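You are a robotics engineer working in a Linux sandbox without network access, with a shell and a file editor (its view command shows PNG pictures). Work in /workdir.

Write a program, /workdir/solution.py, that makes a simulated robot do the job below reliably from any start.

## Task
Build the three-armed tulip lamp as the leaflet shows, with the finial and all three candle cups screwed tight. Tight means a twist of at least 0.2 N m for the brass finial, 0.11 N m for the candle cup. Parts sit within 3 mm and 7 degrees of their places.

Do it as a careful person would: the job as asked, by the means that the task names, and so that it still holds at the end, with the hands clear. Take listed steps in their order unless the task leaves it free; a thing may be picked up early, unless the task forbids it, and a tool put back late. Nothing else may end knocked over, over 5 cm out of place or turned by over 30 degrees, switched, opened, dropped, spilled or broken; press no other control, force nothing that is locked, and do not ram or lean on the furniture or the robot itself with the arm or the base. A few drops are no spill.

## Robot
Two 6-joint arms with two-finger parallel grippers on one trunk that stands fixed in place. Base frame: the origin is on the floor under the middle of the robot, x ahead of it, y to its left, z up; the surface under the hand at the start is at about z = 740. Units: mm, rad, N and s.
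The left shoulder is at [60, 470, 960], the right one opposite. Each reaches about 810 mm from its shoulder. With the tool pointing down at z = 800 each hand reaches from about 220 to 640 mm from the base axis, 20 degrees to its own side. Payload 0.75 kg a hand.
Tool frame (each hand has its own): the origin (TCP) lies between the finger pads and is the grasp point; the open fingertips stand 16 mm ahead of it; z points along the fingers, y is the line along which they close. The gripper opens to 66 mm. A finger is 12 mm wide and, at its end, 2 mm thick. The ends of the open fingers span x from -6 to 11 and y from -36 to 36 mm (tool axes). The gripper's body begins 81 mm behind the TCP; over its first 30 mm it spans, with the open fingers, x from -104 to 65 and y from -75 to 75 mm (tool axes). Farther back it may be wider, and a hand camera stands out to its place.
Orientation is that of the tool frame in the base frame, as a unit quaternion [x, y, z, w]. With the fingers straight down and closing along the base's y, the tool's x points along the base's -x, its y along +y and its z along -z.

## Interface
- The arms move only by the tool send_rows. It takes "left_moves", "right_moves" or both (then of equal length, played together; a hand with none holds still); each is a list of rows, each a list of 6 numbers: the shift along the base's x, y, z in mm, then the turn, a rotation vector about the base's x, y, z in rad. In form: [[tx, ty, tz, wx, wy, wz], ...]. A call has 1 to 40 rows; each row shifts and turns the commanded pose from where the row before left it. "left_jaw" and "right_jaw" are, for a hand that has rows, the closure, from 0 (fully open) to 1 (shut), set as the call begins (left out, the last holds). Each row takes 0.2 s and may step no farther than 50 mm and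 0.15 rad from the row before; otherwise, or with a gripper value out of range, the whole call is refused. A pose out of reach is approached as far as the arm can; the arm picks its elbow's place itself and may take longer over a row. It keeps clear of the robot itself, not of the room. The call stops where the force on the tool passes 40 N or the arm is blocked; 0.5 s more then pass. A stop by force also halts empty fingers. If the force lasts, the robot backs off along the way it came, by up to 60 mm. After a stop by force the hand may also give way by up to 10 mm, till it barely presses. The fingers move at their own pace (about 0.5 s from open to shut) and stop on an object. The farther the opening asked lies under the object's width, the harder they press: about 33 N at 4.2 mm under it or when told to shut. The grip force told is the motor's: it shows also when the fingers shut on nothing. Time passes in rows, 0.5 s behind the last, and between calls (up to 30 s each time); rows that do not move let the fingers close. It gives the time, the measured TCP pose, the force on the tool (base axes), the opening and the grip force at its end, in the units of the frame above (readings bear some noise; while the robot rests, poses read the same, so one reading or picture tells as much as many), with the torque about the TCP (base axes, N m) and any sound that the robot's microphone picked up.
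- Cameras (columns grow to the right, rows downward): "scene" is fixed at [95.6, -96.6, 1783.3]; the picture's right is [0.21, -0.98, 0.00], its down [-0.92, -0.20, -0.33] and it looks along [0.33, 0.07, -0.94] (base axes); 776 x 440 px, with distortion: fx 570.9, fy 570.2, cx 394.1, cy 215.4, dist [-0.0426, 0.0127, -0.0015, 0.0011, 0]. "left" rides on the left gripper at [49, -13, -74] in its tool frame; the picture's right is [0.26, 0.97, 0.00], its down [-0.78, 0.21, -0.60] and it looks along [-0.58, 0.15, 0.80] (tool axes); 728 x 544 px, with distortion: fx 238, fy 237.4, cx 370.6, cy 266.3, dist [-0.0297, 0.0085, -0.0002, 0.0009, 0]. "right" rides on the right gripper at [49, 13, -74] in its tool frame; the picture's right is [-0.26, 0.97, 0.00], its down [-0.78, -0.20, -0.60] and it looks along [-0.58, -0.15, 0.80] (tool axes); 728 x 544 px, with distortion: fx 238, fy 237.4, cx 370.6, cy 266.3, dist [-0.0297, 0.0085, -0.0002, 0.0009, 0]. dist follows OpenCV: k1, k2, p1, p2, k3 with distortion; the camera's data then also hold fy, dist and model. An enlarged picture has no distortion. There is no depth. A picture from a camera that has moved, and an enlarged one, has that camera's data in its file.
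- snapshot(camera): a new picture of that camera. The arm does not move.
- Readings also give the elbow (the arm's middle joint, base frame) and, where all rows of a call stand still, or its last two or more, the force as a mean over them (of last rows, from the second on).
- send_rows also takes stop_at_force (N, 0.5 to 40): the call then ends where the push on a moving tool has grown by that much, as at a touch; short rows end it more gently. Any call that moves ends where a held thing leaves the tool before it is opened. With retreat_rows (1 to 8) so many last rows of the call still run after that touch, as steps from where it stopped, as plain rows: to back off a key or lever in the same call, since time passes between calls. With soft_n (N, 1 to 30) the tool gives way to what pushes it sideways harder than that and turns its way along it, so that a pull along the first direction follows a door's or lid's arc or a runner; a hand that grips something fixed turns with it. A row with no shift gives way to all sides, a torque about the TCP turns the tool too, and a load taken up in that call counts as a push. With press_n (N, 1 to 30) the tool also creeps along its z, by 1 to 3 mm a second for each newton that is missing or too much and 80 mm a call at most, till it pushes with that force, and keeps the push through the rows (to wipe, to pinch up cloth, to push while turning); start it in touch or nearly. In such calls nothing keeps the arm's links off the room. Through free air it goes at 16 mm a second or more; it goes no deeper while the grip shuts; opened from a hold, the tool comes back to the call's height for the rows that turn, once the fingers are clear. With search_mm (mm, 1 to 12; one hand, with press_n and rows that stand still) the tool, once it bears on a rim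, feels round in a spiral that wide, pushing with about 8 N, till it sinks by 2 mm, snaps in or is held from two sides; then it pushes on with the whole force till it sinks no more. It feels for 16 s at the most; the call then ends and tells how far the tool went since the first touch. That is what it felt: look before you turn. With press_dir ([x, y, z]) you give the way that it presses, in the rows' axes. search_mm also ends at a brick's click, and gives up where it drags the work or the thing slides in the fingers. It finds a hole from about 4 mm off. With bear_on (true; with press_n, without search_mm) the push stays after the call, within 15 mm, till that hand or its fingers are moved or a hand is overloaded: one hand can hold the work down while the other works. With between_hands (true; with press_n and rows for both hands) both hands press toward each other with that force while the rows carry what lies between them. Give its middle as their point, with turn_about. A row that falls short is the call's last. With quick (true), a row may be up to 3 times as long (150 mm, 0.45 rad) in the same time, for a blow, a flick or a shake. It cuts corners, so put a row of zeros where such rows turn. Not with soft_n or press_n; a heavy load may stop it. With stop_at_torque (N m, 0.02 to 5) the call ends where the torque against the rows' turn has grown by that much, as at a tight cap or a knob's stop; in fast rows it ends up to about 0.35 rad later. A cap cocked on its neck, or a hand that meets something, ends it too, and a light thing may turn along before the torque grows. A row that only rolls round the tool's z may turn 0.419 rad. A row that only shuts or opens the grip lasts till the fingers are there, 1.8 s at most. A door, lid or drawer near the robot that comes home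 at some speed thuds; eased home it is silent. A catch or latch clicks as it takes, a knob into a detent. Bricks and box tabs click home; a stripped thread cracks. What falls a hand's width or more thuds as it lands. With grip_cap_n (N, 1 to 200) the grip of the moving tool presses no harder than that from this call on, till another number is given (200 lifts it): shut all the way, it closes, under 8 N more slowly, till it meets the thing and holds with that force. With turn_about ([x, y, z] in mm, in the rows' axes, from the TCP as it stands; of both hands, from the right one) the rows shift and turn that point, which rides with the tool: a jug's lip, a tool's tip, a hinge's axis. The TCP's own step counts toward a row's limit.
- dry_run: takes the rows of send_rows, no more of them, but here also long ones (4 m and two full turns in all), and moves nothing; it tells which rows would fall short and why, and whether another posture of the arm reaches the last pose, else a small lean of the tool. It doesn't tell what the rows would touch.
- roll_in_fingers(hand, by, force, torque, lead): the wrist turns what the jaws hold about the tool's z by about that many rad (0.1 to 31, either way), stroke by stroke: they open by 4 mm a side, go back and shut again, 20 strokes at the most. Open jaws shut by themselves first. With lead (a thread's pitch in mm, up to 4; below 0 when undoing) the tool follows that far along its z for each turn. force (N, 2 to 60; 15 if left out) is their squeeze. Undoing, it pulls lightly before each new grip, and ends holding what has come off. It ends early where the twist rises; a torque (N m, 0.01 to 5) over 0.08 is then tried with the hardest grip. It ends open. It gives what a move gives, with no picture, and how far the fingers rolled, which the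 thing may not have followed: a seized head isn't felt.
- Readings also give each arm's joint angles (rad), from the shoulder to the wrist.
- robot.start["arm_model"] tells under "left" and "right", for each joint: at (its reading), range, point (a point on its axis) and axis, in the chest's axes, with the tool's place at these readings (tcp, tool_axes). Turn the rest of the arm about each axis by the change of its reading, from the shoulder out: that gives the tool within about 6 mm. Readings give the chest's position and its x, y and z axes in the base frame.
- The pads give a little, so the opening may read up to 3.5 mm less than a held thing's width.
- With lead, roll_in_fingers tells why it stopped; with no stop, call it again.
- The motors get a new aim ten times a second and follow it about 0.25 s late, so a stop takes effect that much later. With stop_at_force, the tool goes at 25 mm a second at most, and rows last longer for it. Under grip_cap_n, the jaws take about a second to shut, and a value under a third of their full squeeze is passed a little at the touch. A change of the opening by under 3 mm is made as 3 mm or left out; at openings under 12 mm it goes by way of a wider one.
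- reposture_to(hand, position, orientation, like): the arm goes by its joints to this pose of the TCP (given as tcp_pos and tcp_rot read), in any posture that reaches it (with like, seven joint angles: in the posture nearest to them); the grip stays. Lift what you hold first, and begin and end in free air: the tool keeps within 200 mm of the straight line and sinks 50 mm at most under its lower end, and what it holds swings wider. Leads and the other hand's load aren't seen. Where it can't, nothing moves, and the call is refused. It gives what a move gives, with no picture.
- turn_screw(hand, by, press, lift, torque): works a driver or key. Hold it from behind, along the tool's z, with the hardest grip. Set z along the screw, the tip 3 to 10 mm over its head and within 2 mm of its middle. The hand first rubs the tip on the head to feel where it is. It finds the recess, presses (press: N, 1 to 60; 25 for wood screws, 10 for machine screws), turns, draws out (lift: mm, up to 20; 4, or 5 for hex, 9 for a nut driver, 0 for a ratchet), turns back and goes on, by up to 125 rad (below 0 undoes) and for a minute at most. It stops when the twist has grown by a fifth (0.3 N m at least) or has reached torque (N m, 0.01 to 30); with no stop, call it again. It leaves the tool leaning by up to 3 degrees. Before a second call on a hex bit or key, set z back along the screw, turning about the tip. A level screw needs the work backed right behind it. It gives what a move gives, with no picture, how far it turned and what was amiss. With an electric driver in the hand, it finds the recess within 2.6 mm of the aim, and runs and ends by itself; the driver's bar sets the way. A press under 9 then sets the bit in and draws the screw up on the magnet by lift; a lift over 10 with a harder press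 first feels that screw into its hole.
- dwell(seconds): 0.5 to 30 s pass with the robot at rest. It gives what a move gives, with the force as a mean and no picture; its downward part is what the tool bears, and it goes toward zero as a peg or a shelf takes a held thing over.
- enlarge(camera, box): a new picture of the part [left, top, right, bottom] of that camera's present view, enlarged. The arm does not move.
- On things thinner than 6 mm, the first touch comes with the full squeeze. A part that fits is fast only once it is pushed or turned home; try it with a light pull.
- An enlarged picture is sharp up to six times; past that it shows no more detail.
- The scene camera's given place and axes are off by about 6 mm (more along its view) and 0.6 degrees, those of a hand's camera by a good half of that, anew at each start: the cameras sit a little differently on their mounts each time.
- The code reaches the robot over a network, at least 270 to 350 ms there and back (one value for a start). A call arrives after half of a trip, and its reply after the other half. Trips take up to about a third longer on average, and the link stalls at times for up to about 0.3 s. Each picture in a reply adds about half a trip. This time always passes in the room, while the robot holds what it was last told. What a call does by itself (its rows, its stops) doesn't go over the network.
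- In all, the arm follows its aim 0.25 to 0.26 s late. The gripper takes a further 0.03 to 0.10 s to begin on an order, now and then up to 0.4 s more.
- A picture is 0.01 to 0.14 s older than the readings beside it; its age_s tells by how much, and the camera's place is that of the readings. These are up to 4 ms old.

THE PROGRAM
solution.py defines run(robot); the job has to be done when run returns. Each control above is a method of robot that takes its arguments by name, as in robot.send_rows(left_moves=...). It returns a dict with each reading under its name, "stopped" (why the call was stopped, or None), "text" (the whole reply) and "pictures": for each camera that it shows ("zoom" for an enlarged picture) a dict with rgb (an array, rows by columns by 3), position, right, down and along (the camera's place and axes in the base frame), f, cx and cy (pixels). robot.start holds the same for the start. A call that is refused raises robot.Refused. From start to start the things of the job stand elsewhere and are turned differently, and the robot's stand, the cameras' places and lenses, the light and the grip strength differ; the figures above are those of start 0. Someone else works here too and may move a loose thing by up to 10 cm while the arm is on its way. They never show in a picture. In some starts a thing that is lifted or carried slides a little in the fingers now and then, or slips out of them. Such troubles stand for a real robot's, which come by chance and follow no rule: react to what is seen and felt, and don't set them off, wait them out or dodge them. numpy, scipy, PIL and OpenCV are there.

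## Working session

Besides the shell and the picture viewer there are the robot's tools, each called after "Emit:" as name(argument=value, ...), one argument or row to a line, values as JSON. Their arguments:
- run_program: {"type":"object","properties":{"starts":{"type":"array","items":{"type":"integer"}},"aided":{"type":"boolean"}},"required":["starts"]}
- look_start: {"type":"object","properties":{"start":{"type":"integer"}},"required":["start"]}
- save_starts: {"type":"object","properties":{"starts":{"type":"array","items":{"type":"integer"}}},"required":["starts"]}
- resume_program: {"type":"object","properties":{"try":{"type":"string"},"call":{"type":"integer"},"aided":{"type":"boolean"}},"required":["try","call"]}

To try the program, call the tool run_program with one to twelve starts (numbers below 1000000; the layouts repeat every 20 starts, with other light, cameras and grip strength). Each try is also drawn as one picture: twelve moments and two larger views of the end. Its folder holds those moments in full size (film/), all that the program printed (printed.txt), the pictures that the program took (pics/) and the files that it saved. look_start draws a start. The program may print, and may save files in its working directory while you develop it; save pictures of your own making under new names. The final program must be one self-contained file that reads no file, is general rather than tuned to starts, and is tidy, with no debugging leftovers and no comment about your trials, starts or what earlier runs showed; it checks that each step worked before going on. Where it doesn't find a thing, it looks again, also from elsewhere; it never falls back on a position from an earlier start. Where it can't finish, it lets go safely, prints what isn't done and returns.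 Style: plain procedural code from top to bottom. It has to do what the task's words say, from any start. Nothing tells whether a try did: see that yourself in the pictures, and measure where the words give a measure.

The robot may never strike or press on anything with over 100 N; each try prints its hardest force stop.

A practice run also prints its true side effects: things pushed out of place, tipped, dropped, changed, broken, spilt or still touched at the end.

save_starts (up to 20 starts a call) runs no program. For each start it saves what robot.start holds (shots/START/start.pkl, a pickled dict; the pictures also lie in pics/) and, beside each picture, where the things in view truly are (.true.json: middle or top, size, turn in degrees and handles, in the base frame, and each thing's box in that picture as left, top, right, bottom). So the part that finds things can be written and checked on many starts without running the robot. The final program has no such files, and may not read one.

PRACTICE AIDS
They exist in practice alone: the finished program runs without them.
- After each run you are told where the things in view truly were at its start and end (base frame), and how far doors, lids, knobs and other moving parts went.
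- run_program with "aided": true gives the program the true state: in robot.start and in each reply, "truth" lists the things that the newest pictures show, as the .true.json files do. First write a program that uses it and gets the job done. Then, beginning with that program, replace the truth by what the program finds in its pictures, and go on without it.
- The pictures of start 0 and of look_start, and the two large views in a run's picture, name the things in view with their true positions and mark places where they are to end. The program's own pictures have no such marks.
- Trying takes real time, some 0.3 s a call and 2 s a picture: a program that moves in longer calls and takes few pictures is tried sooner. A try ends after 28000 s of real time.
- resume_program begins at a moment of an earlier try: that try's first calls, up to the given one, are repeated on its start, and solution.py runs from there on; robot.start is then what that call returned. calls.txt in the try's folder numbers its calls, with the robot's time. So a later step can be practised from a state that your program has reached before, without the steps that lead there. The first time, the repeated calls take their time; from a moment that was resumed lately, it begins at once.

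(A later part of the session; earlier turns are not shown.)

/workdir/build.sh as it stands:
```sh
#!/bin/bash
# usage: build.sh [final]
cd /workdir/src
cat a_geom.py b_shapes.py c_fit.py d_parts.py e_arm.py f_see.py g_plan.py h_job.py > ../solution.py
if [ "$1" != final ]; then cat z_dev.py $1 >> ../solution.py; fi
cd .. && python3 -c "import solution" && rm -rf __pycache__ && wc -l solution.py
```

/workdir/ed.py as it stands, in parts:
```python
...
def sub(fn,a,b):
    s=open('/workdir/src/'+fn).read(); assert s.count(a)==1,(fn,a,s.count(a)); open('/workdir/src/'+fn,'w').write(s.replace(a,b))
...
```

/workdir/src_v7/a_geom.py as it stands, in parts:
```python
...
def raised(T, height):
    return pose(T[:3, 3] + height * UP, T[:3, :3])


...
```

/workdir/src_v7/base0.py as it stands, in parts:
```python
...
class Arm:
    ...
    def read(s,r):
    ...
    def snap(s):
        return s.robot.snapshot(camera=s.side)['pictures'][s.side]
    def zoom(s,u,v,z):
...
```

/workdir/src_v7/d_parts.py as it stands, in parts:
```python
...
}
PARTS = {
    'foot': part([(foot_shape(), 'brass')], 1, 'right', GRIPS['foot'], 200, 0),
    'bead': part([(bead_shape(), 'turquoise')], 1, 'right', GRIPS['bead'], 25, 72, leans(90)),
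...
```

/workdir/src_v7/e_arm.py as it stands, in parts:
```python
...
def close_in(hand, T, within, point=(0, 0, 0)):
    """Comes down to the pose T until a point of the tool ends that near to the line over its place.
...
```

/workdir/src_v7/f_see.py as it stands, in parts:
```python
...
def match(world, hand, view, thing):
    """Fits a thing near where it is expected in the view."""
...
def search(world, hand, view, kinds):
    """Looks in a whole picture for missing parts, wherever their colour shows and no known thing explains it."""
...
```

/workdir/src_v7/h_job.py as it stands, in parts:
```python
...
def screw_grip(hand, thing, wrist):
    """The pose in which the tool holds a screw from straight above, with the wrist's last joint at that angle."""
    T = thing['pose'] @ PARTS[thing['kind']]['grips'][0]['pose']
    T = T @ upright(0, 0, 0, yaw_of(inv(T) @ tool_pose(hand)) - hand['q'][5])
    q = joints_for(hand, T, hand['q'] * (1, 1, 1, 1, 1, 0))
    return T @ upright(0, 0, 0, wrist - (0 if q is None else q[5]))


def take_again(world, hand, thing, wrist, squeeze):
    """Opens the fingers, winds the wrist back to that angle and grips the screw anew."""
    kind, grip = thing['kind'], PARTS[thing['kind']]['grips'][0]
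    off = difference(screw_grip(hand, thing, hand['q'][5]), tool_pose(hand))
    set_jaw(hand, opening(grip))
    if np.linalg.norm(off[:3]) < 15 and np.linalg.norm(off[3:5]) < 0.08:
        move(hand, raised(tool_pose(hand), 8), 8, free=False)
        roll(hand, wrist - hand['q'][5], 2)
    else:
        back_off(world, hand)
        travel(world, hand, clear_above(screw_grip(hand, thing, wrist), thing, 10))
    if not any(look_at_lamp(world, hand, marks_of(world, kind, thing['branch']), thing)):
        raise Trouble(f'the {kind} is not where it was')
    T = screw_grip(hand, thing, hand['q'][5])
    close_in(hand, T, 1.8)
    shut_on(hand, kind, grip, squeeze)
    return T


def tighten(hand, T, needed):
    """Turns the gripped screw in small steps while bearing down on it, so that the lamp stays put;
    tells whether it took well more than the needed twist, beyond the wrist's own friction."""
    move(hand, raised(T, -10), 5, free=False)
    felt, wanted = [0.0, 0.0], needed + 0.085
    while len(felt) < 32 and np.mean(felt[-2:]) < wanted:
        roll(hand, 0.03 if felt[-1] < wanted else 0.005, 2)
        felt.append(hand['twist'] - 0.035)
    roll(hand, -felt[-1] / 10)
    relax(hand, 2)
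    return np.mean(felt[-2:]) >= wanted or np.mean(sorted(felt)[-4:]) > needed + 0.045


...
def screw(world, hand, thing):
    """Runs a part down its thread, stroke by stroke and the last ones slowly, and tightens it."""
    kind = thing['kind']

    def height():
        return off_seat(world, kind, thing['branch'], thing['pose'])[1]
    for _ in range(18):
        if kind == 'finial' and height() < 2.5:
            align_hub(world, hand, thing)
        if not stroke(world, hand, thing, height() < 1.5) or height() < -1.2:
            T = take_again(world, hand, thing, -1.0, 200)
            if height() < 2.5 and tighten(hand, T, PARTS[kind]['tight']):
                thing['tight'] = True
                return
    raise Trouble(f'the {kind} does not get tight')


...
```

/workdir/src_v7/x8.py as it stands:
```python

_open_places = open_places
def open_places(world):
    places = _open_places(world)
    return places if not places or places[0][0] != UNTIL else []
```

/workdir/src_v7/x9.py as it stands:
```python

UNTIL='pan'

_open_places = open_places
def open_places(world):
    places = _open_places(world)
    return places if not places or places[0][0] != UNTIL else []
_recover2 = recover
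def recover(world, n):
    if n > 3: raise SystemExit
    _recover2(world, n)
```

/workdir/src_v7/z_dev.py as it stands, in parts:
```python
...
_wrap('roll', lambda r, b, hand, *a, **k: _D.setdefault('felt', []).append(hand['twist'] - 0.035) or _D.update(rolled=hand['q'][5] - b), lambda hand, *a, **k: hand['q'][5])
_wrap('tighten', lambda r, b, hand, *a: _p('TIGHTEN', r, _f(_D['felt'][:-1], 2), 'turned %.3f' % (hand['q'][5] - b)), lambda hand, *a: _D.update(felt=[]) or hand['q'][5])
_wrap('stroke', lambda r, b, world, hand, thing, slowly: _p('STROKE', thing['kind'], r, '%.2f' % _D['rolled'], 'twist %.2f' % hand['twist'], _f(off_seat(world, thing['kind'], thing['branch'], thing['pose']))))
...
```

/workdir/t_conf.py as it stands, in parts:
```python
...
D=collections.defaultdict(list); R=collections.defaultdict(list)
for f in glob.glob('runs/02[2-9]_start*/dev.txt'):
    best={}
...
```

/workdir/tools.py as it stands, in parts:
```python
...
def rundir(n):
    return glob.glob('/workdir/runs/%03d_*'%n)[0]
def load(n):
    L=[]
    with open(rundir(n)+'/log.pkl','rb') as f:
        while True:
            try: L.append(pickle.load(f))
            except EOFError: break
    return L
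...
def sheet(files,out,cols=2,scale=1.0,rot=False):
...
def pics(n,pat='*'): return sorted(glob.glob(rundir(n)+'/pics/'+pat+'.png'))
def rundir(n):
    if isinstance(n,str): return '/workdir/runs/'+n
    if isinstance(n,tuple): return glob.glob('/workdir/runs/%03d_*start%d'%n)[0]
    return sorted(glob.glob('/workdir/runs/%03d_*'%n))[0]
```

View /workdir/v/a.png

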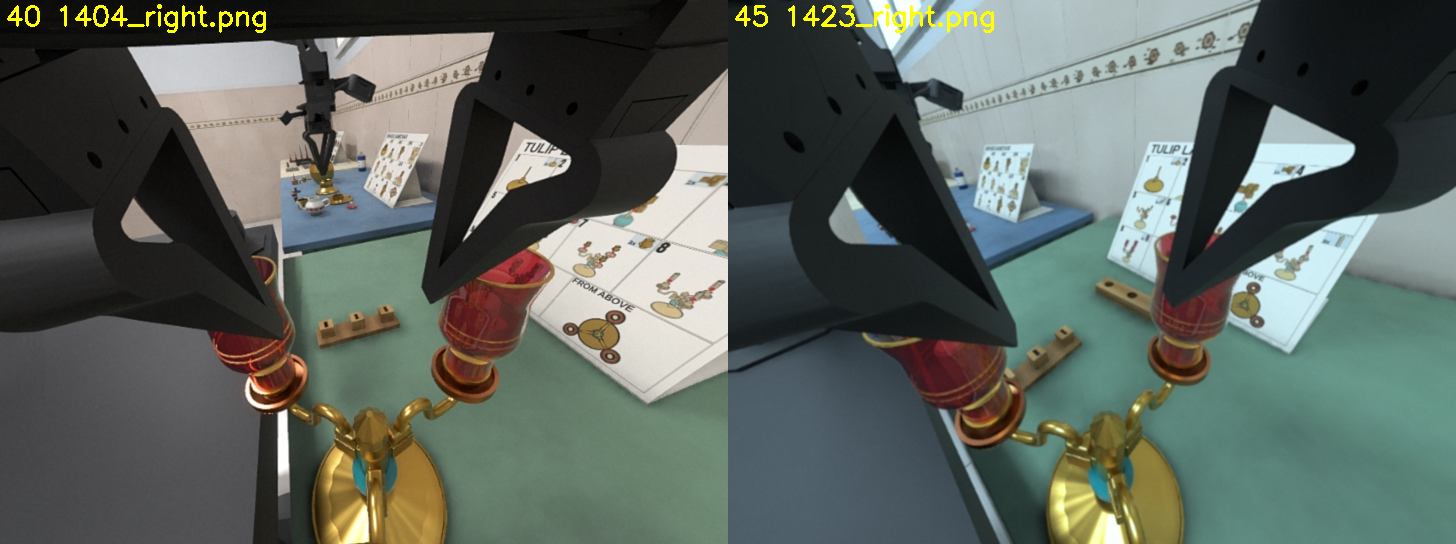

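```bash
cd /workdir; cat > shadeview.py <<'EOF'
from tools import *
import sys,re
run=int(sys.argv[1]); out=[]
for s in map(int,sys.argv[2:]):
    f=sorted([x for x in pics((run,s)) if not os.path.basename(x).startswith('000_')],key=lambda n:int(os.path.basename(n).split('_')[0]))
    idx=[e[0] for e in load((run,s)) if e[1] in('snapshot','enlarge')]
    for l in open(rundir((run,s))+'/dev.txt'):
        m=re.match(r'\[(\d+) .*BUILT shade (\d)',l)
        if m:
            im=cv2.imread(f[idx.index(int(m[1]))])[::-1,::-1].copy(); cv2.putText(im,'%d shade %s'%(s,m[2]),(5,25),0,0.9,(0,255,255),2); out.append(im)
sheet(out,'v/a.png',3,0.65)
EOF
python3 shadeview.py 36 40 45
```

```text
(no output)
```

View /workdir/v/a.png

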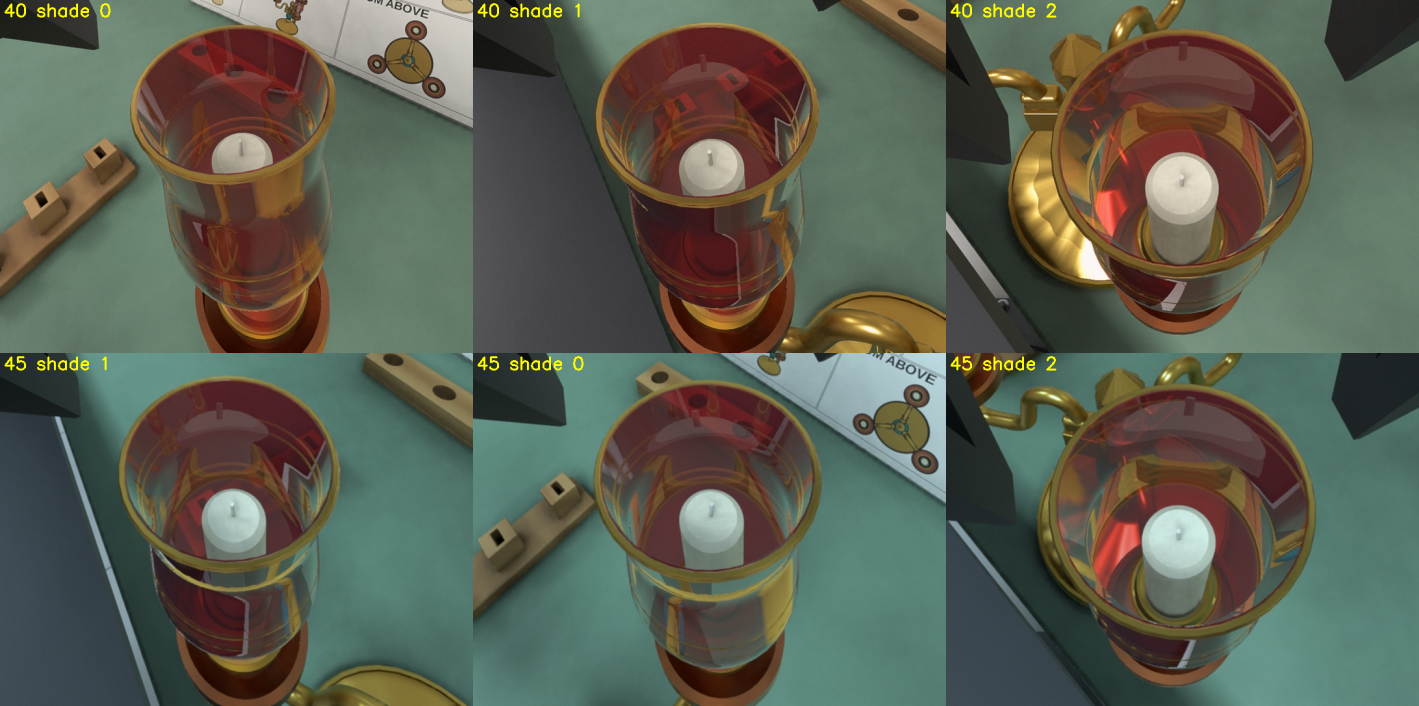

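```bash
cd /workdir; for s in 40 41 42 43 44 45 46 47 48 49; do echo -n "$s: "; grep TIGHTEN runs/036_start$s/dev.txt | python3 -c "
import sys,re
for l in sys.stdin:
    v=list(map(float,re.search(r'\((.*)\)',l)[1].split())); print(l.split()[3][0],len(v),'last %.2f max %.2f'%(sum(v[-2:])/2,max(v)),end=' | ')
print()"; done; for s in 40 41 42 43 44 45 46 47 48 49; do echo "== $s"; grep -E "TROUBLE|REPLY|SHIFT|PUT|FOUND|REACHED.*False|BUILT.*False" runs/036_start$s/dev.txt | cut -c1-125; done
```

```text
40: T 9 last 0.29 max 0.33 | T 6 last 0.22 max 0.25 | T 9 last 0.21 max 0.23 | T 4 last 0.22 max 0.25 | 
41: T 13 last 0.29 max 0.34 | T 4 last 0.21 max 0.23 | T 11 last 0.21 max 0.26 | T 12 last 0.26 max 0.35 | 
42: T 11 last 0.29 max 0.32 | T 8 last 0.22 max 0.24 | T 17 last 0.20 max 0.23 | T 18 last 0.21 max 0.24 | 
43: T 30 last 0.18 max 0.29 | T 11 last 0.21 max 0.21 | T 13 last 0.20 max 0.21 | T 14 last 0.21 max 0.23 | 
44: T 5 last 0.29 max 0.33 | T 8 last 0.20 max 0.21 | T 10 last 0.23 max 0.25 | T 5 last 0.20 max 0.22 | 
45: T 11 last 0.31 max 0.33 | T 5 last 0.21 max 0.21 | T 6 last 0.21 max 0.22 | T 5 last 0.21 max 0.22 | 
46: T 6 last 0.31 max 0.32 | T 9 last 0.20 max 0.22 | T 16 last 0.25 max 0.31 | T 10 last 0.20 max 0.24 | 
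47: T 9 last 0.30 max 0.33 | T 12 last 0.20 max 0.20 | T 7 last 0.20 max 0.20 | T 6 last 0.20 max 0.20 | 
48: T 30 last 0.12 max 0.26 | T 10 last 0.21 max 0.23 | T 22 last 0.20 max 0.20 | T 8 last 0.21 max 0.23 | 
49: T 19 last 0.32 max 0.34 | T 13 last 0.21 max 0.24 | T 8 last 0.21 max 0.22 | T 5 last 0.24 max 0.27 | 
== 40
[581 1167s] FOUND pan (437 215 746) lean 0 axis (0.00 0.00 1.00)
[581 1167s] TROUBLE the pan is no longer where it was
== 41
== 42
[141 276s] PUT pan (252 286 746) lean 0
[170 338s] TROUBLE no bead is found
[186 378s] FOUND bead (227 -203 754) lean 0 axis (0.00 0.00 1.00)
[673 1334s] TROUBLE the fingers have not closed on the pan
[684 1342s] FOUND pan (442 243 746) lean 0 axis (0.00 -0.00 1.00)
[785 1566s] REACHED pan 2 8.9 False (-0.52 0.96 9.16)(5 -3 -1567)
[1249 2513s] TROUBLE no candle is found
[1265 2553s] FOUND candle (531 180 782) lean 0 axis (-0.01 -0.00 1.00)
[1270 2570s] FOUND candle (530 240 782) lean 0 axis (0.00 -0.00 1.00)
== 43
[530 1024s] REPLY {'left hand out of rea': "row 34 (row 34: the arm would meet the robot's body; short by 3.0 mm and 0.0 rad)
== 44
[97 226s] PUT pan (448 301 746) lean 0
== 45
[774 1633s] FOUND cup (369 -410 759) lean 0 axis (0.00 0.00 1.00)
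[774 1633s] TROUBLE the cup is no longer where it was
== 46
[109 248s] PUT pan (401 168 746) lean 0
[242 518s] FOUND pan (388 84 746) lean 0 axis (0.00 -0.00 1.00)
[438 953s] REACHED arm 2 20.5 False (3.97 -1.21 20.28)(-53 -17 15)
[449 976s] REACHED arm 2 20.2 False (0.90 0.26 20.19)(-2 -1 -2)
[468 1018s] REACHED arm 2 20.3 False (2.04 -0.76 19.27)(-20 -66 12)
[473 1029s] TROUBLE the left hand can't reach [301. -80. 924.]
[479 1040s] TROUBLE the arm is held so that it cannot be put in its place
[498 1079s] PUT arm (263 67 782) lean 1
[561 1195s] TROUBLE the arm is no longer where it was
[593 1242s] FOUND arm (318 68 782) lean 0 axis (0.00 -0.01 1.00)
== 47
[143 311s] FOUND hub (258 -511 756) lean 0 axis (0.00 -0.00 1.00)
[143 311s] TROUBLE the hub is no longer where it was
== 48
[429 914s] REACHED arm 2 18.0 False (2.76 1.30 19.48)(-2 62 -2)
== 49
[96 218s] PUT pan (402 314 746) lean 0
```

```bash
cd /workdir; for s in 43 48; do grep TIGHTEN runs/036_start$s/dev.txt | head -1 | cut -c1-260; done; python3 - <<'EOF'
from tools import *
for s in range(40,50):
    L=load((36,s)); g=[e[3]['right_grip_force'] for e in L if 'right_grip_force' in e[3]]
    print(s,'max grip',max(g),end='; ')
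print()
import re
for s in (43,48):
    n=int(re.match(r'\[(\d+)',[l for l in open(rundir((36,s))+'/dev.txt') if 'TIGHTEN' in l][0])[1])
    L=load((36,s))
    print(s)
    for e in L:
        if n-36<e[0]<=n and e[1]=='send_rows':
            r=e[3]; print('(%.3f %.2f %.1f)'%(r['right_joint angles'][6],r['right_wrist_torque'][2],r['right_grip_width']),end=' ')
    print()
EOF
```

```text
[411 806s] TIGHTEN True (0.19 0.17 0.18 0.23 0.20 0.27 0.29 0.18 0.09 0.26 0.20 0.24 0.24 0.21 0.17 0.24 0.18 0.20 0.21 0.22 0.24 0.17 0.22 0.10 0.20 0.17 0.14 0.17 0.17 0.20) turned 0.864
[384 824s] TIGHTEN True (0.06 0.05 0.07 0.17 0.09 0.16 0.13 0.18 0.19 0.19 0.26 0.25 0.20 0.21 0.18 0.21 0.10 0.10 0.10 0.07 0.19 0.23 0.26 0.13 0.23 0.08 0.15 0.17 0.14 0.09) turned 0.878
40 max grip 33.5; 41 max grip 34.2; 42 max grip 23.8; 43 max grip 21.1; 44 max grip 33.6; 45 max grip 33.7; 46 max grip 33.6; 47 max grip 33.9; 48 max grip 26.9; 49 max grip 25.8; 
43
(-0.997 -0.01 36.0) (-1.000 -0.01 36.0) (-1.000 -0.01 23.9) (-0.998 -0.01 23.9) (-0.981 0.22 23.9) (-0.951 0.20 23.9) (-0.923 0.21 23.9) (-0.895 0.26 23.9) (-0.860 0.23 23.9) (-0.836 0.30 23.9) (-0.803 0.32 23.9) (-0.798 0.21 23.9) (-0.759 0.14 23.9) (-0.740 0.29 23.9) (-0.705 0.24 23.9) (-0.681 0.28 23.9) (-0.649 0.27 23.9) (-0.616 0.25 23.9) (-0.588 0.21 23.9) (-0.560 0.28 23.9) (-0.524 0.22 23.9) (-0.496 0.23 23.9) (-0.469 0.24 23.9) (-0.443 0.26 23.9) (-0.408 0.28 23.9) (-0.377 0.22 23.9) (-0.349 0.25 23.9) (-0.312 0.15 23.9) (-0.286 0.23 23.9) (-0.257 0.20 23.9) (-0.227 0.18 23.9) (-0.197 0.22 23.9) (-0.169 0.21 23.9) (-0.138 0.24 23.9) (-0.136 -0.02 23.9) (-0.136 0.01 23.9) 
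48
(-1.018 -0.04 36.0) (-1.018 -0.02 36.0) (-1.018 -0.06 23.8) (-1.019 -0.13 23.8) (-1.009 0.07 23.8) (-0.979 0.06 23.8) (-0.949 0.12 23.8) (-0.927 0.21 23.8) (-0.890 0.10 23.8) (-0.864 0.21 23.8) (-0.834 0.18 23.8) (-0.806 0.23 23.8) (-0.778 0.25 23.8) (-0.745 0.25 23.8) (-0.719 0.31 23.8) (-0.686 0.30 23.8) (-0.656 0.25 23.8) (-0.625 0.26 23.8) (-0.592 0.23 23.8) (-0.564 0.25 23.8) (-0.531 0.12 23.8) (-0.499 0.13 23.8) (-0.471 0.13 23.8) (-0.436 0.08 23.8) (-0.414 0.24 23.8) (-0.389 0.28 23.8) (-0.356 0.32 23.8) (-0.328 0.14 23.8) (-0.302 0.29 23.8) (-0.257 0.09 23.8) (-0.230 0.20 23.8) (-0.206 0.23 23.8) (-0.176 0.20 23.8) (-0.141 0.11 23.8) (-0.141 0.05 23.8) (-0.140 -0.06 23.8) 
```

```bash
cd /workdir; cat t_tq.py; echo ------; cat tq.py | head -40; grep -E "STROKE finial" runs/036_start43/dev.txt | cut -c1-80 | tail -5
```

```text
from tools import *
import sys,re
def show(run,start,call,n):
    L=load((run,start)); out=[]
    for k,name,kw,r in L:
        if call-n<=k<=call+2 and name=='send_rows':
            t={x['name']:x for x in r.get('truth',[])}
            f=t.get('brass finial'); h=t.get('lamp hub')
            out.append('%.0f/%s/%s:%.0f'%(np.degrees(r['right_joint angles'][6]),f and '%.0f'%f['yaw'],h and '%.0f'%h['yaw'],100*r['right_wrist_torque'][2]))
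    print(run,start,'grip',r['right_grip_force'],[round(x[3]['right_grip_force']) for x in L if x[0]==call-5],' '.join(out))
show(29,24,476,34); show(29,28,379,34); show(29,36,361,34); show(29,35,362,15); show(29,26,398,13)
------
import sys
from tools import *
run,st,a,b=map(int,sys.argv[1:5]); names=sys.argv[5:] or ['foot','finial']
side='right'
for n,name,kw,r in load((run,st)):
    if a<=n<=b and name=='send_rows':
        side='right' if 'right_moves' in kw else 'left'
        R=Rot.from_quat(r[side+'_tcp_rot']).as_matrix(); rows=np.array(kw[side+'_moves']).sum(0)
        t=[(x['name'].split()[-1],[int(v) for v in x['centre']],int(x['yaw']),x['tilt']) for x in r.get('truth',[]) if any(k in x['name'] for k in names) and np.linalg.norm(np.subtract(x['centre'],r[side+'_tcp_pos']))<150]
        print(n,'roll %.3f dz %.1f q6 %.3f tq %.2f w %.1f F %.0f'%(rows[3:]@R[:,2],rows[2],r[side+'_joint angles'][6],-np.array(r[side+'_wrist_torque'])@R[:,2],r[side+'_grip_width'],r[side+'_grip_force']),r[side+'_tcp_pos'],*t)
[327 657s] STROKE finial True 5.38 twist 0.02 (0.1 3.7)
[337 679s] STROKE finial True 5.39 twist 0.07 (0.1 2.7)
[347 700s] STROKE finial True 5.39 twist 0.07 (0.1 1.7)
[358 724s] STROKE finial True 5.39 twist 0.10 (0.1 0.7)
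[368 742s] STROKE finial False 0.10 twist -0.08 (0.2 0.6)
```

```bash
cd /workdir; python3 t_tq.py | cut -c1-620; python3 - <<'EOF'
from tools import *
import re
# noise of the torque reading at rest and friction of the last joint in free rolls
for s in (43,48,42,49,40):
    L=load((36,s)); rest=[];fw=[];bw=[]
    for n,name,kw,r in L:
        if name!='send_rows' or 'right_moves' not in kw: continue
        R=Rot.from_quat(r['right_tcp_rot']).as_matrix(); rows=np.array(kw['right_moves']); tq=-np.array(r['right_wrist_torque'])@R[:,2]
        roll=rows.sum(0)[3:]@R[:,2]
        if abs(rows[:,:3]).sum()==0 and not r['stopped']:
            if roll>1: fw.append(tq)
            if roll<-1: bw.append(tq)
    print(s,'forward %.3f sd %.3f n %d  back %.3f sd %.3f n %d'%(np.mean(fw),np.std(fw),len(fw),np.mean(bw),np.std(bw),len(bw)))
EOF
```

```text
29 24 grip 0.1 [22] -57/156/-75:1 -57/156/-75:2 -58/157/-75:-5 -56/156/-75:6 -55/156/-75:20 -53/156/-75:16 -51/156/-75:14 -50/155/-75:20 -48/154/-76:19 -46/153/-76:13 -45/152/-76:23 -43/151/-76:27 -41/150/-77:21 -40/150/-77:27 -38/148/-77:29 -36/148/-77:24 -35/148/-78:23 -33/148/-78:24 -31/147/-78:22 -29/147/-78:11 -27/147/-78:22 -25/147/-78:23 -24/147/-79:21 -23/147/-79:28 -21/146/-79:28 -19/146/-79:28 -17/146/-79:27 -15/145/-79:24 -14/145/-80:21 -12/145/-80:15 -10/145/-80:19 -8/145/-80:18 -6/145/-80:17 -6/145/-80:-3 -6/145/-80:-2 -6/145/-80:-4 -6/145/-80:4
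29 28 grip 0.0 [26] -57/-178/45:-1 -57/-178/45:-2 -57/-178/45:-5 -56/-178/45:11 -54/-180/45:8 -53/179/44:9 -51/178/44:10 -49/177/44:13 -48/176/44:15 -46/175/44:16 -45/174/43:16 -43/173/43:27 -41/172/43:30 -39/172/42:15 -38/171/42:30 -36/171/42:27 -34/171/42:27 -32/170/42:23 -30/170/41:22 -29/170/41:17 -27/170/41:21 -25/170/41:26 -24/169/41:27 -22/169/41:33 -22/169/40:28 -20/168/40:31 -18/168/40:27 -17/168/40:29 -15/168/39:23 -13/167/39:25 -11/167/39:16 -10/167/39:20 -8/167/39:9 -7/167/39:9 -7/167/39:-3 -7/167/39:3 -7/167/39:8
29 36 grip 0.0 [24] -57/67/-75:-1 -57/67/-75:-3 -57/67/-75:4 -56/65/-75:9 -54/64/-75:8 -53/62/-75:12 -50/61/-75:6 -49/60/-75:16 -48/59/-76:17 -46/57/-76:16 -44/56/-76:14 -43/55/-76:20 -41/55/-76:17 -39/55/-77:19 -38/54/-77:20 -36/52/-77:20 -34/51/-77:26 -32/51/-77:19 -31/50/-78:31 -29/49/-78:28 -28/49/-78:31 -25/48/-79:17 -24/48/-79:25 -22/48/-79:25 -20/48/-79:20 -18/48/-79:16 -17/47/-79:15 -15/47/-79:15 -13/47/-79:13 -12/47/-80:18 -10/47/-80:25 -8/47/-80:25 -7/46/-80:30 -7/46/-80:-11 -7/46/-80:2 -7/46/-80:-3 -6/46/-80:1
29 35 grip 0.1 [32] -58/120/-76:1 -58/120/-76:-1 -58/120/-76:-16 -57/120/-76:19 -56/119/-76:25 -54/118/-76:21 -52/117/-77:25 -51/116/-77:25 -49/115/-77:30 -48/115/-78:27 -46/114/-78:33 -45/113/-78:22 -44/113/-78:27 -42/112/-79:42 -42/112/-79:-14 -42/112/-79:-1 -42/112/-79:-3 -43/112/-79:0
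29 26 grip 0.0 [34] -57/139/2:-2 -57/139/2:3 -57/139/2:-12 -56/139/2:11 -55/137/2:19 -53/137/2:26 -51/136/1:31 -50/135/1:30 -48/134/1:19 -46/134/0:24 -45/133/0:29 -43/132/0:37 -43/132/0:-10 -44/132/0:4 -44/132/0:4 -44/132/0:-1
43 forward 0.061 sd 0.030 n 19  back -0.037 sd 0.026 n 19
48 forward 0.060 sd 0.028 n 17  back -0.029 sd 0.025 n 21
42 forward 0.055 sd 0.024 n 19  back -0.034 sd 0.028 n 19
49 forward 0.067 sd 0.026 n 18  back -0.014 sd 0.030 n 19
40 forward 0.069 sd 0.026 n 19  back -0.034 sd 0.024 n 19
```

```bash
cd /workdir; cat > solution.py <<'EOF'
import numpy as np
from scipy.spatial.transform import Rotation as Rot
def run(robot):
    def show(tag, r):
        t = {x['name']: x for x in r.get('truth', [])}
        R = Rot.from_quat(r['right_tcp_rot']).as_matrix()
        print(tag, 'q6 %.2f tq %.2f w %.1f g %.0f z %.1f' % (r['right_joint angles'][6], -np.array(r['right_wrist_torque']) @ R[:, 2], r['right_grip_width'], r['right_grip_force'], r['right_tcp_pos'][2]),
              [(k[-4:], t[k]['yaw']) for k in ('brass finial', 'lamp hub', 'lamp foot') if k in t], (r['stopped'] or '')[:60])
        return R[:, 2]
    z = show('start', robot.send_rows(right_moves=[[0] * 6]))
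    def roll(tag, step, n, rest=1):
        row = [0, 0, 0] + list((z * step).round(4))
        show(tag, robot.send_rows(right_moves=[row] * n + [[0] * 6] * rest))
    roll('slow', 0.02, 25); roll('back', -0.025, 1)
    roll('mid', 0.1, 6); roll('back', -0.025, 1)
    roll('fast', 0.4, 2); roll('back', -0.025, 1)
    robot.send_rows(right_moves=[[0] * 6], right_jaw=0.45)
    roll('rewind', -0.4, 8)
    robot.send_rows(right_moves=[[0] * 6], right_jaw=1, grip_cap_n=200)
    roll('fast', 0.4, 4); roll('back', -0.025, 1)
    r = robot.roll_in_fingers(hand='right', by=1.5, force=60, torque=0.35); show('builtin', r)
    print({k: v for k, v in r.items() if ' ' in k and 'joint' not in k and 'chest' not in k})
    show('end', robot.send_rows(right_moves=[[0] * 6]))
EOF
```

```text
(no output)
```

Emit:
resume_program(
  try="036_start43",
  call=411,
  aided=true,
)

```text
start 43: the program ran to its end; ended at 838 s after 14 calls; force stops 0; side effects: none; picture: runs/037_start43/film.png
truly, at the start (base frame, mm): lamp foot middle [381.0, -58.0, 806.0], turned -75.0 degrees; turquoise bead middle [233.0, -209.0, 754.0], turned -115.0 degrees; lamp hub middle [260.0, -403.0, 756.0], turned -77.0 degrees; lamp arm middle [210.0, 165.0, 782.0], turned -90.0 degrees; drip pan middle [413.0, 111.0, 746.0], turned -85.0 degrees; short candle middle [480.0, 240.0, 780.0], turned -90.0 degrees; tulip shade middle [524.0, -257.0, 790.0], turned -114.0 degrees; lamp arm middle [265.0, 165.0, 782.0], turned -90.0 degrees; drip pan middle [414.0, 196.0, 746.0], turned -97.0 degrees; short candle middle [480.0, 180.0, 780.0], turned -90.0 degrees; tulip shade middle [557.0, -366.0, 790.0], turned -60.0 degrees; lamp arm middle [320.0, 165.0, 782.0], turned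 -90.0 degrees; drip pan middle [356.0, 311.0, 746.0], turned -97.0 degrees; short candle middle [480.0, 120.0, 780.0], turned -90.0 degrees; tulip shade middle [441.0, -461.0, 790.0], turned -90.0 degrees; brass finial middle [211.0, -473.0, 764.0], turned -98.0 degrees
truly, at the end (base frame, mm): lamp foot middle [266.0, -35.0, 806.0], turned -122.0 degrees; turquoise bead middle [266.0, -34.0, 814.0], turned 133.0 degrees; lamp hub middle [271.0, -37.0, 844.0], turned -114.0 degrees; lamp arm middle [210.0, 165.0, 782.0], turned -90.0 degrees; drip pan middle [413.0, 111.0, 746.0], turned -85.0 degrees; short candle middle [480.0, 240.0, 780.0], turned -90.0 degrees; tulip shade middle [524.0, -257.0, 790.0], turned -114.0 degrees; lamp arm middle [265.0, 165.0, 782.0], turned -90.0 degrees; drip pan middle [414.0, 196.0, 746.0], turned -97.0 degrees; short candle middle [480.0, 180.0, 780.0], turned -90.0 degrees; tulip shade middle [557.0, -366.0, 790.0], turned -60.0 degrees; lamp arm middle [320.0, 165.0, 782.0], turned -90.0 degrees; drip pan middle [356.0, 311.0, 746.0], turned -97.0 degrees; short candle middle [480.0, 120.0, 780.0], turned -90.0 degrees; tulip shade middle [441.0, -461.0, 790.0], turned -90.0 degrees; brass finial middle [266.0, -35.0, 884.0], turned 65.0 degrees
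start q6 -0.14 tq -0.03 w 23.9 g 20 z 890.5 [('nial', 102.0), (' hub', -79.0), ('foot', -88.0)] 
slow q6 0.36 tq 0.15 w 23.9 g 20 z 891.4 [('nial', 101.0), (' hub', -79.0), ('foot', -88.0)] 
back q6 0.36 tq -0.09 w 23.9 g 20 z 891.4 [('nial', 101.0), (' hub', -79.0), ('foot', -88.0)] 
mid q6 0.94 tq 0.24 w 23.9 g 20 z 892.7 [('nial', 101.0), (' hub', -79.0), ('foot', -88.0)] 
back q6 0.94 tq -0.06 w 23.9 g 21 z 892.8 [('nial', 101.0), (' hub', -80.0), ('foot', -88.0)] 
fast q6 1.72 tq 0.25 w 23.9 g 20 z 894.6 [('nial', 100.0), (' hub', -80.0), ('foot', -88.0)] 
back q6 1.72 tq 0.01 w 23.9 g 20 z 894.6 [('nial', 100.0), (' hub', -80.0), ('foot', -88.0)] 
rewind q6 -1.53 tq -0.02 w 35.6 g 0 z 889.6 [('nial', 100.0), (' hub', -80.0), ('foot', -88.0)] 
fast q6 0.06 tq 0.41 w 22.0 g 20 z 884.9 [('nial', 98.0), (' hub', -82.0), ('foot', -90.0)] 
back q6 0.07 tq 0.09 w 22.0 g 20 z 884.9 [('nial', 98.0), (' hub', -82.0), ('foot', -90.0)] 
builtin q6 1.57 tq -0.01 w 34.4 g 0 z 883.1 [('nial', 65.0), (' hub', -114.0), ('foot', -122.0)] 
{'left_mean force': [0.05, 0.2, -0.11], 'right_mean force': [7.37, 13.87, -1.87], 'fingers rolled': 1.501}
end q6 1.57 tq -0.00 w 34.4 g 0 z 883.3 [('nial', 65.0), (' hub', -114.0), ('foot', -122.0)]
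```

```bash
cd /workdir; ./build.sh; python3 - <<'EOF'
from tools import *
import re
for s in range(40,50):
    L=load((36,s)); txt=open(rundir((36,s))+'/dev.txt').read()
    a=int(glob.glob(rundir((36,s))+'/state_*in_finial0.pkl')[0].split('_')[-3]); b=int(glob.glob(rundir((36,s))+'/state_*done_finial0.pkl')[0].split('_')[-3])
    out=[]
    for n,name,kw,r in L:
        if a<n<b and name=='send_rows' and kw.get('right_jaw')==1.0: out.append('%.1f@%.0f'%(r['right_grip_width'],r['right_tcp_pos'][2]))
    n1=int(re.search(r'\[(\d+) \d+s\] TIGHTEN',txt)[1])
    w=['%.1f@%.0f'%(r['right_grip_width'],r['right_tcp_pos'][2]) for n,name,kw,r in L if n1-4<n<=n1-2 and name=='send_rows']
    print(s,*out,'| end',*w)
EOF
```

```text
2327 solution.py
40 24.2@904 24.2@901 24.2@901 24.2@902 24.2@900 24.2@899 24.2@898 24.0@897 23.7@898 | end 23.7@898 23.7@898
41 24.2@901 24.2@897 24.2@898 24.2@898 24.2@897 24.2@896 24.2@894 24.2@892 23.7@896 | end 23.7@895 23.7@895
42 23.9@902 23.9@903 23.9@902 23.9@901 23.9@901 23.9@901 23.9@898 23.9@896 23.6@897 | end 23.9@896 23.9@896
43 24.2@901 23.9@902 24.2@901 23.9@900 24.2@898 24.2@898 24.2@895 23.9@894 23.9@897 | end 23.9@891 23.9@891
44 24.1@902 24.1@900 24.1@900 24.1@900 24.1@898 24.1@898 24.1@896 24.1@895 23.4@898 | end 23.4@897 23.4@897
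45 24.0@902 24.2@901 24.0@900 24.2@899 24.2@899 24.0@898 24.0@897 24.0@897 23.5@897 | end 23.5@896 23.5@896
46 24.1@904 24.1@903 24.1@900 24.1@900 24.2@898 24.2@897 24.1@895 23.9@898 23.7@896 | end 23.7@896 23.7@896
47 24.2@900 24.1@899 24.1@899 24.1@898 24.1@896 24.1@894 24.1@893 24.1@894 23.7@892 | end 23.7@892 23.7@892
48 24.1@902 24.1@898 24.1@899 24.1@898 24.1@897 24.1@896 24.1@894 24.1@892 23.8@892 | end 23.8@888 23.8@888
49 24.1@900 24.1@901 24.1@899 24.1@898 24.1@897 24.1@894 24.1@895 24.1@893 23.8@894 | end 23.8@892 23.8@892
```

```bash
cd /workdir; cat > solution.py <<'EOF'
import numpy as np
from scipy.spatial.transform import Rotation as Rot
def run(robot):
    def tq(r): return -np.array(r['right_wrist_torque']) @ Rot.from_quat(r['right_tcp_rot']).as_matrix()[:, 2]
    def show(tag, r):
        t = {x['name']: x for x in r.get('truth', [])}
        print(tag, 'q6 %.2f w %.1f g %.0f z %.1f' % (r['right_joint angles'][6], r['right_grip_width'], r['right_grip_force'], r['right_tcp_pos'][2]),
              [t[k]['yaw'] for k in ('brass finial', 'lamp hub', 'lamp foot') if k in t], (r['stopped'] or '')[:60])
    Z = [[0] * 6]
    r = robot.send_rows(right_moves=Z); show('start', r)
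    z = Rot.from_quat(r['right_tcp_rot']).as_matrix()[:, 2]
    def roll(step, n, rest=2): return robot.send_rows(right_moves=[[0, 0, 0] + list((z * step).round(4))] * n + Z * rest)
    for height in (899, 894, 890, 887, 884):
        robot.send_rows(right_moves=Z, right_jaw=0.45)
        robot.send_rows(right_moves=[[0, 0, 8, 0, 0, 0]] * 3 + Z)
        r = roll((-1 - r['right_joint angles'][6]) / 4, 4)
        for _ in range(4):
            d = height - r['right_tcp_pos'][2]
            if d < -0.7: r = robot.send_rows(right_moves=[[0, 0, round(0.85 * d / 3, 1), 0, 0, 0]] * 3 + Z * 3)
        r = robot.send_rows(right_moves=Z, right_jaw=1, grip_cap_n=200); show('grip', r)
        robot.send_rows(right_moves=[[0, 0, -3, 0, 0, 0]] * 2 + Z)
        felt = []
        for _ in range(18):
            r = roll(0.035, 1); felt.append(tq(r))
        r = roll(-0.025, 1)
        show('   mean %.3f  ' % np.mean(felt[3:]) + ' '.join('%.0f' % (100 * f) for f in felt), r)
EOF
```

```text
(no output)
```

Emit:
resume_program(
  try="036_start43",
  call=411,
  aided=true,
)

```text
start 43: the program ran to its end; ended at 1019 s after 141 calls; force stops 0; side effects: laleh finial is still touched; picture: runs/038_start43/film.png
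truly, at the start (base frame, mm): lamp foot middle [381.0, -58.0, 806.0], turned -75.0 degrees; turquoise bead middle [233.0, -209.0, 754.0], turned -115.0 degrees; lamp hub middle [260.0, -403.0, 756.0], turned -77.0 degrees; lamp arm middle [210.0, 165.0, 782.0], turned -90.0 degrees; drip pan middle [413.0, 111.0, 746.0], turned -85.0 degrees; short candle middle [480.0, 240.0, 780.0], turned -90.0 degrees; tulip shade middle [524.0, -257.0, 790.0], turned -114.0 degrees; lamp arm middle [265.0, 165.0, 782.0], turned -90.0 degrees; drip pan middle [414.0, 196.0, 746.0], turned -97.0 degrees; short candle middle [480.0, 180.0, 780.0], turned -90.0 degrees; tulip shade middle [557.0, -366.0, 790.0], turned -60.0 degrees; lamp arm middle [320.0, 165.0, 782.0], turned -90.0 degrees; drip pan middle [356.0, 311.0, 746.0], turned -97.0 degrees; short candle middle [480.0, 120.0, 780.0], turned -90.0 degrees; tulip shade middle [441.0, -461.0, 790.0], turned -90.0 degrees; brass finial middle [211.0, -473.0, 764.0], turned -98.0 degrees
truly, at the end (base frame, mm): lamp foot middle [269.0, -33.0, 806.0], turned -90.0 degrees; turquoise bead middle [270.0, -32.0, 814.0], turned 161.0 degrees; lamp hub middle [275.0, -32.0, 844.0], turned -89.0 degrees; lamp arm middle [210.0, 165.0, 782.0], turned -90.0 degrees; drip pan middle [413.0, 111.0, 746.0], turned -85.0 degrees; short candle middle [480.0, 240.0, 780.0], turned -90.0 degrees; tulip shade middle [524.0, -257.0, 790.0], turned -114.0 degrees; lamp arm middle [265.0, 165.0, 782.0], turned -90.0 degrees; drip pan middle [414.0, 196.0, 746.0], turned -97.0 degrees; short candle middle [480.0, 180.0, 780.0], turned -90.0 degrees; tulip shade middle [557.0, -366.0, 790.0], turned -60.0 degrees; lamp arm middle [320.0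, 165.0, 782.0], turned -90.0 degrees; drip pan middle [356.0, 311.0, 746.0], turned -97.0 degrees; short candle middle [480.0, 120.0, 780.0], turned -90.0 degrees; tulip shade middle [441.0, -461.0, 790.0], turned -90.0 degrees; brass finial middle [269.0, -33.0, 884.0], turned 87.0 degrees
start q6 -0.14 w 23.9 g 20 z 890.5 [102.0, -79.0, -88.0] 
grip q6 -1.02 w 23.9 g 20 z 898.7 [102.0, -79.0, -88.0] 
   mean 0.187  10 11 14 12 15 15 21 17 21 26 22 19 22 17 16 17 16 24 q6 -0.39 w 23.9 g 20 z 895.8 [99.0, -81.0, -88.0] 
grip q6 -1.02 w 23.9 g 19 z 892.9 [99.0, -81.0, -88.0] 
   mean 0.200  16 10 13 16 19 13 16 20 19 21 19 17 15 17 5 38 36 28 q6 -0.41 w 22.3 g 20 z 887.5 [96.0, -83.0, -89.0] 
grip q6 -1.01 w 23.9 g 20 z 889.4 [96.0, -83.0, -89.0] 
   mean 0.413  15 17 37 48 48 44 40 38 33 37 30 37 40 53 41 51 42 38 q6 -0.39 w 22.0 g 19 z 885.8 [91.0, -86.0, -89.0] 
grip q6 -1.01 w 22.6 g 20 z 887.1 [91.0, -86.0, -89.0] 
   mean 0.378  30 29 30 37 46 36 50 41 46 31 31 34 27 31 37 38 42 40 q6 -0.40 w 22.0 g 20 z 885.2 [87.0, -89.0, -90.0] 
grip q6 -1.01 w 21.1 g 20 z 882.7 [87.0, -89.0, -90.0] 
   mean 0.188  22 26 14 12 17 16 16 11 19 17 14 13 19 17 28 25 25 33 q6 -0.39 w 19.8 g 20 z 877.1 [87.0, -89.0, -90.0]
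```

```bash
cd /workdir; cat > e_tmp.py <<'EOF'
from ed import *
sub('h_job.py', '''def take_again(world, hand, thing, wrist, squeeze):
    """Opens the fingers, winds the wrist back to that angle and grips the screw anew."""''', '''def take_again(world, hand, thing, wrist, squeeze, deeper=0.0):
    """Opens the fingers, winds the wrist back to that angle and grips the screw anew, that much deeper than usual."""''')
sub('h_job.py', "    T = screw_grip(hand, thing, hand['q'][5])\n    close_in(hand, T, 1.8)", "    T = raised(screw_grip(hand, thing, hand['q'][5]), -deeper)\n    close_in(hand, T, 1.8)")
sub('h_job.py', "T = take_again(world, hand, thing, -1.0, 200)", "T = take_again(world, hand, thing, -1.0, 200, FINIAL_DEPTH * (kind == 'finial'))")
sub('h_job.py', "[0.0, 0.0], needed + 0.085", "[0.0, 0.0], 1.5 * needed + 0.03")
sub('d_parts.py', "PARTS = {\n", "# Seated this much deeper, just behind the pads, the finial's knob takes twice the twist before it slips.\nFINIAL_DEPTH = 8.5\nPARTS = {\n")
sub('z_dev.py', "'turned %.3f' % (hand['q'][5] - b))", "'turned %.3f w %.1f' % (hand['q'][5] - b, hand['width']))")
EOF
python3 e_tmp.py; (echo; echo "UNTIL='arm'"; cat src/x8.py) > src/x9.py; python3 mkres.py 36 43 in_finial0 x9.py
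```

```text
2339 solution.py
281:281 559.5 s enlarge
282:282 561.4 s send_rows
283:283 562.6 s send_rows
284:284 565.2 s send_rows
/workdir/runs/036_start43/state_0282_in_finial0.pkl 282
```

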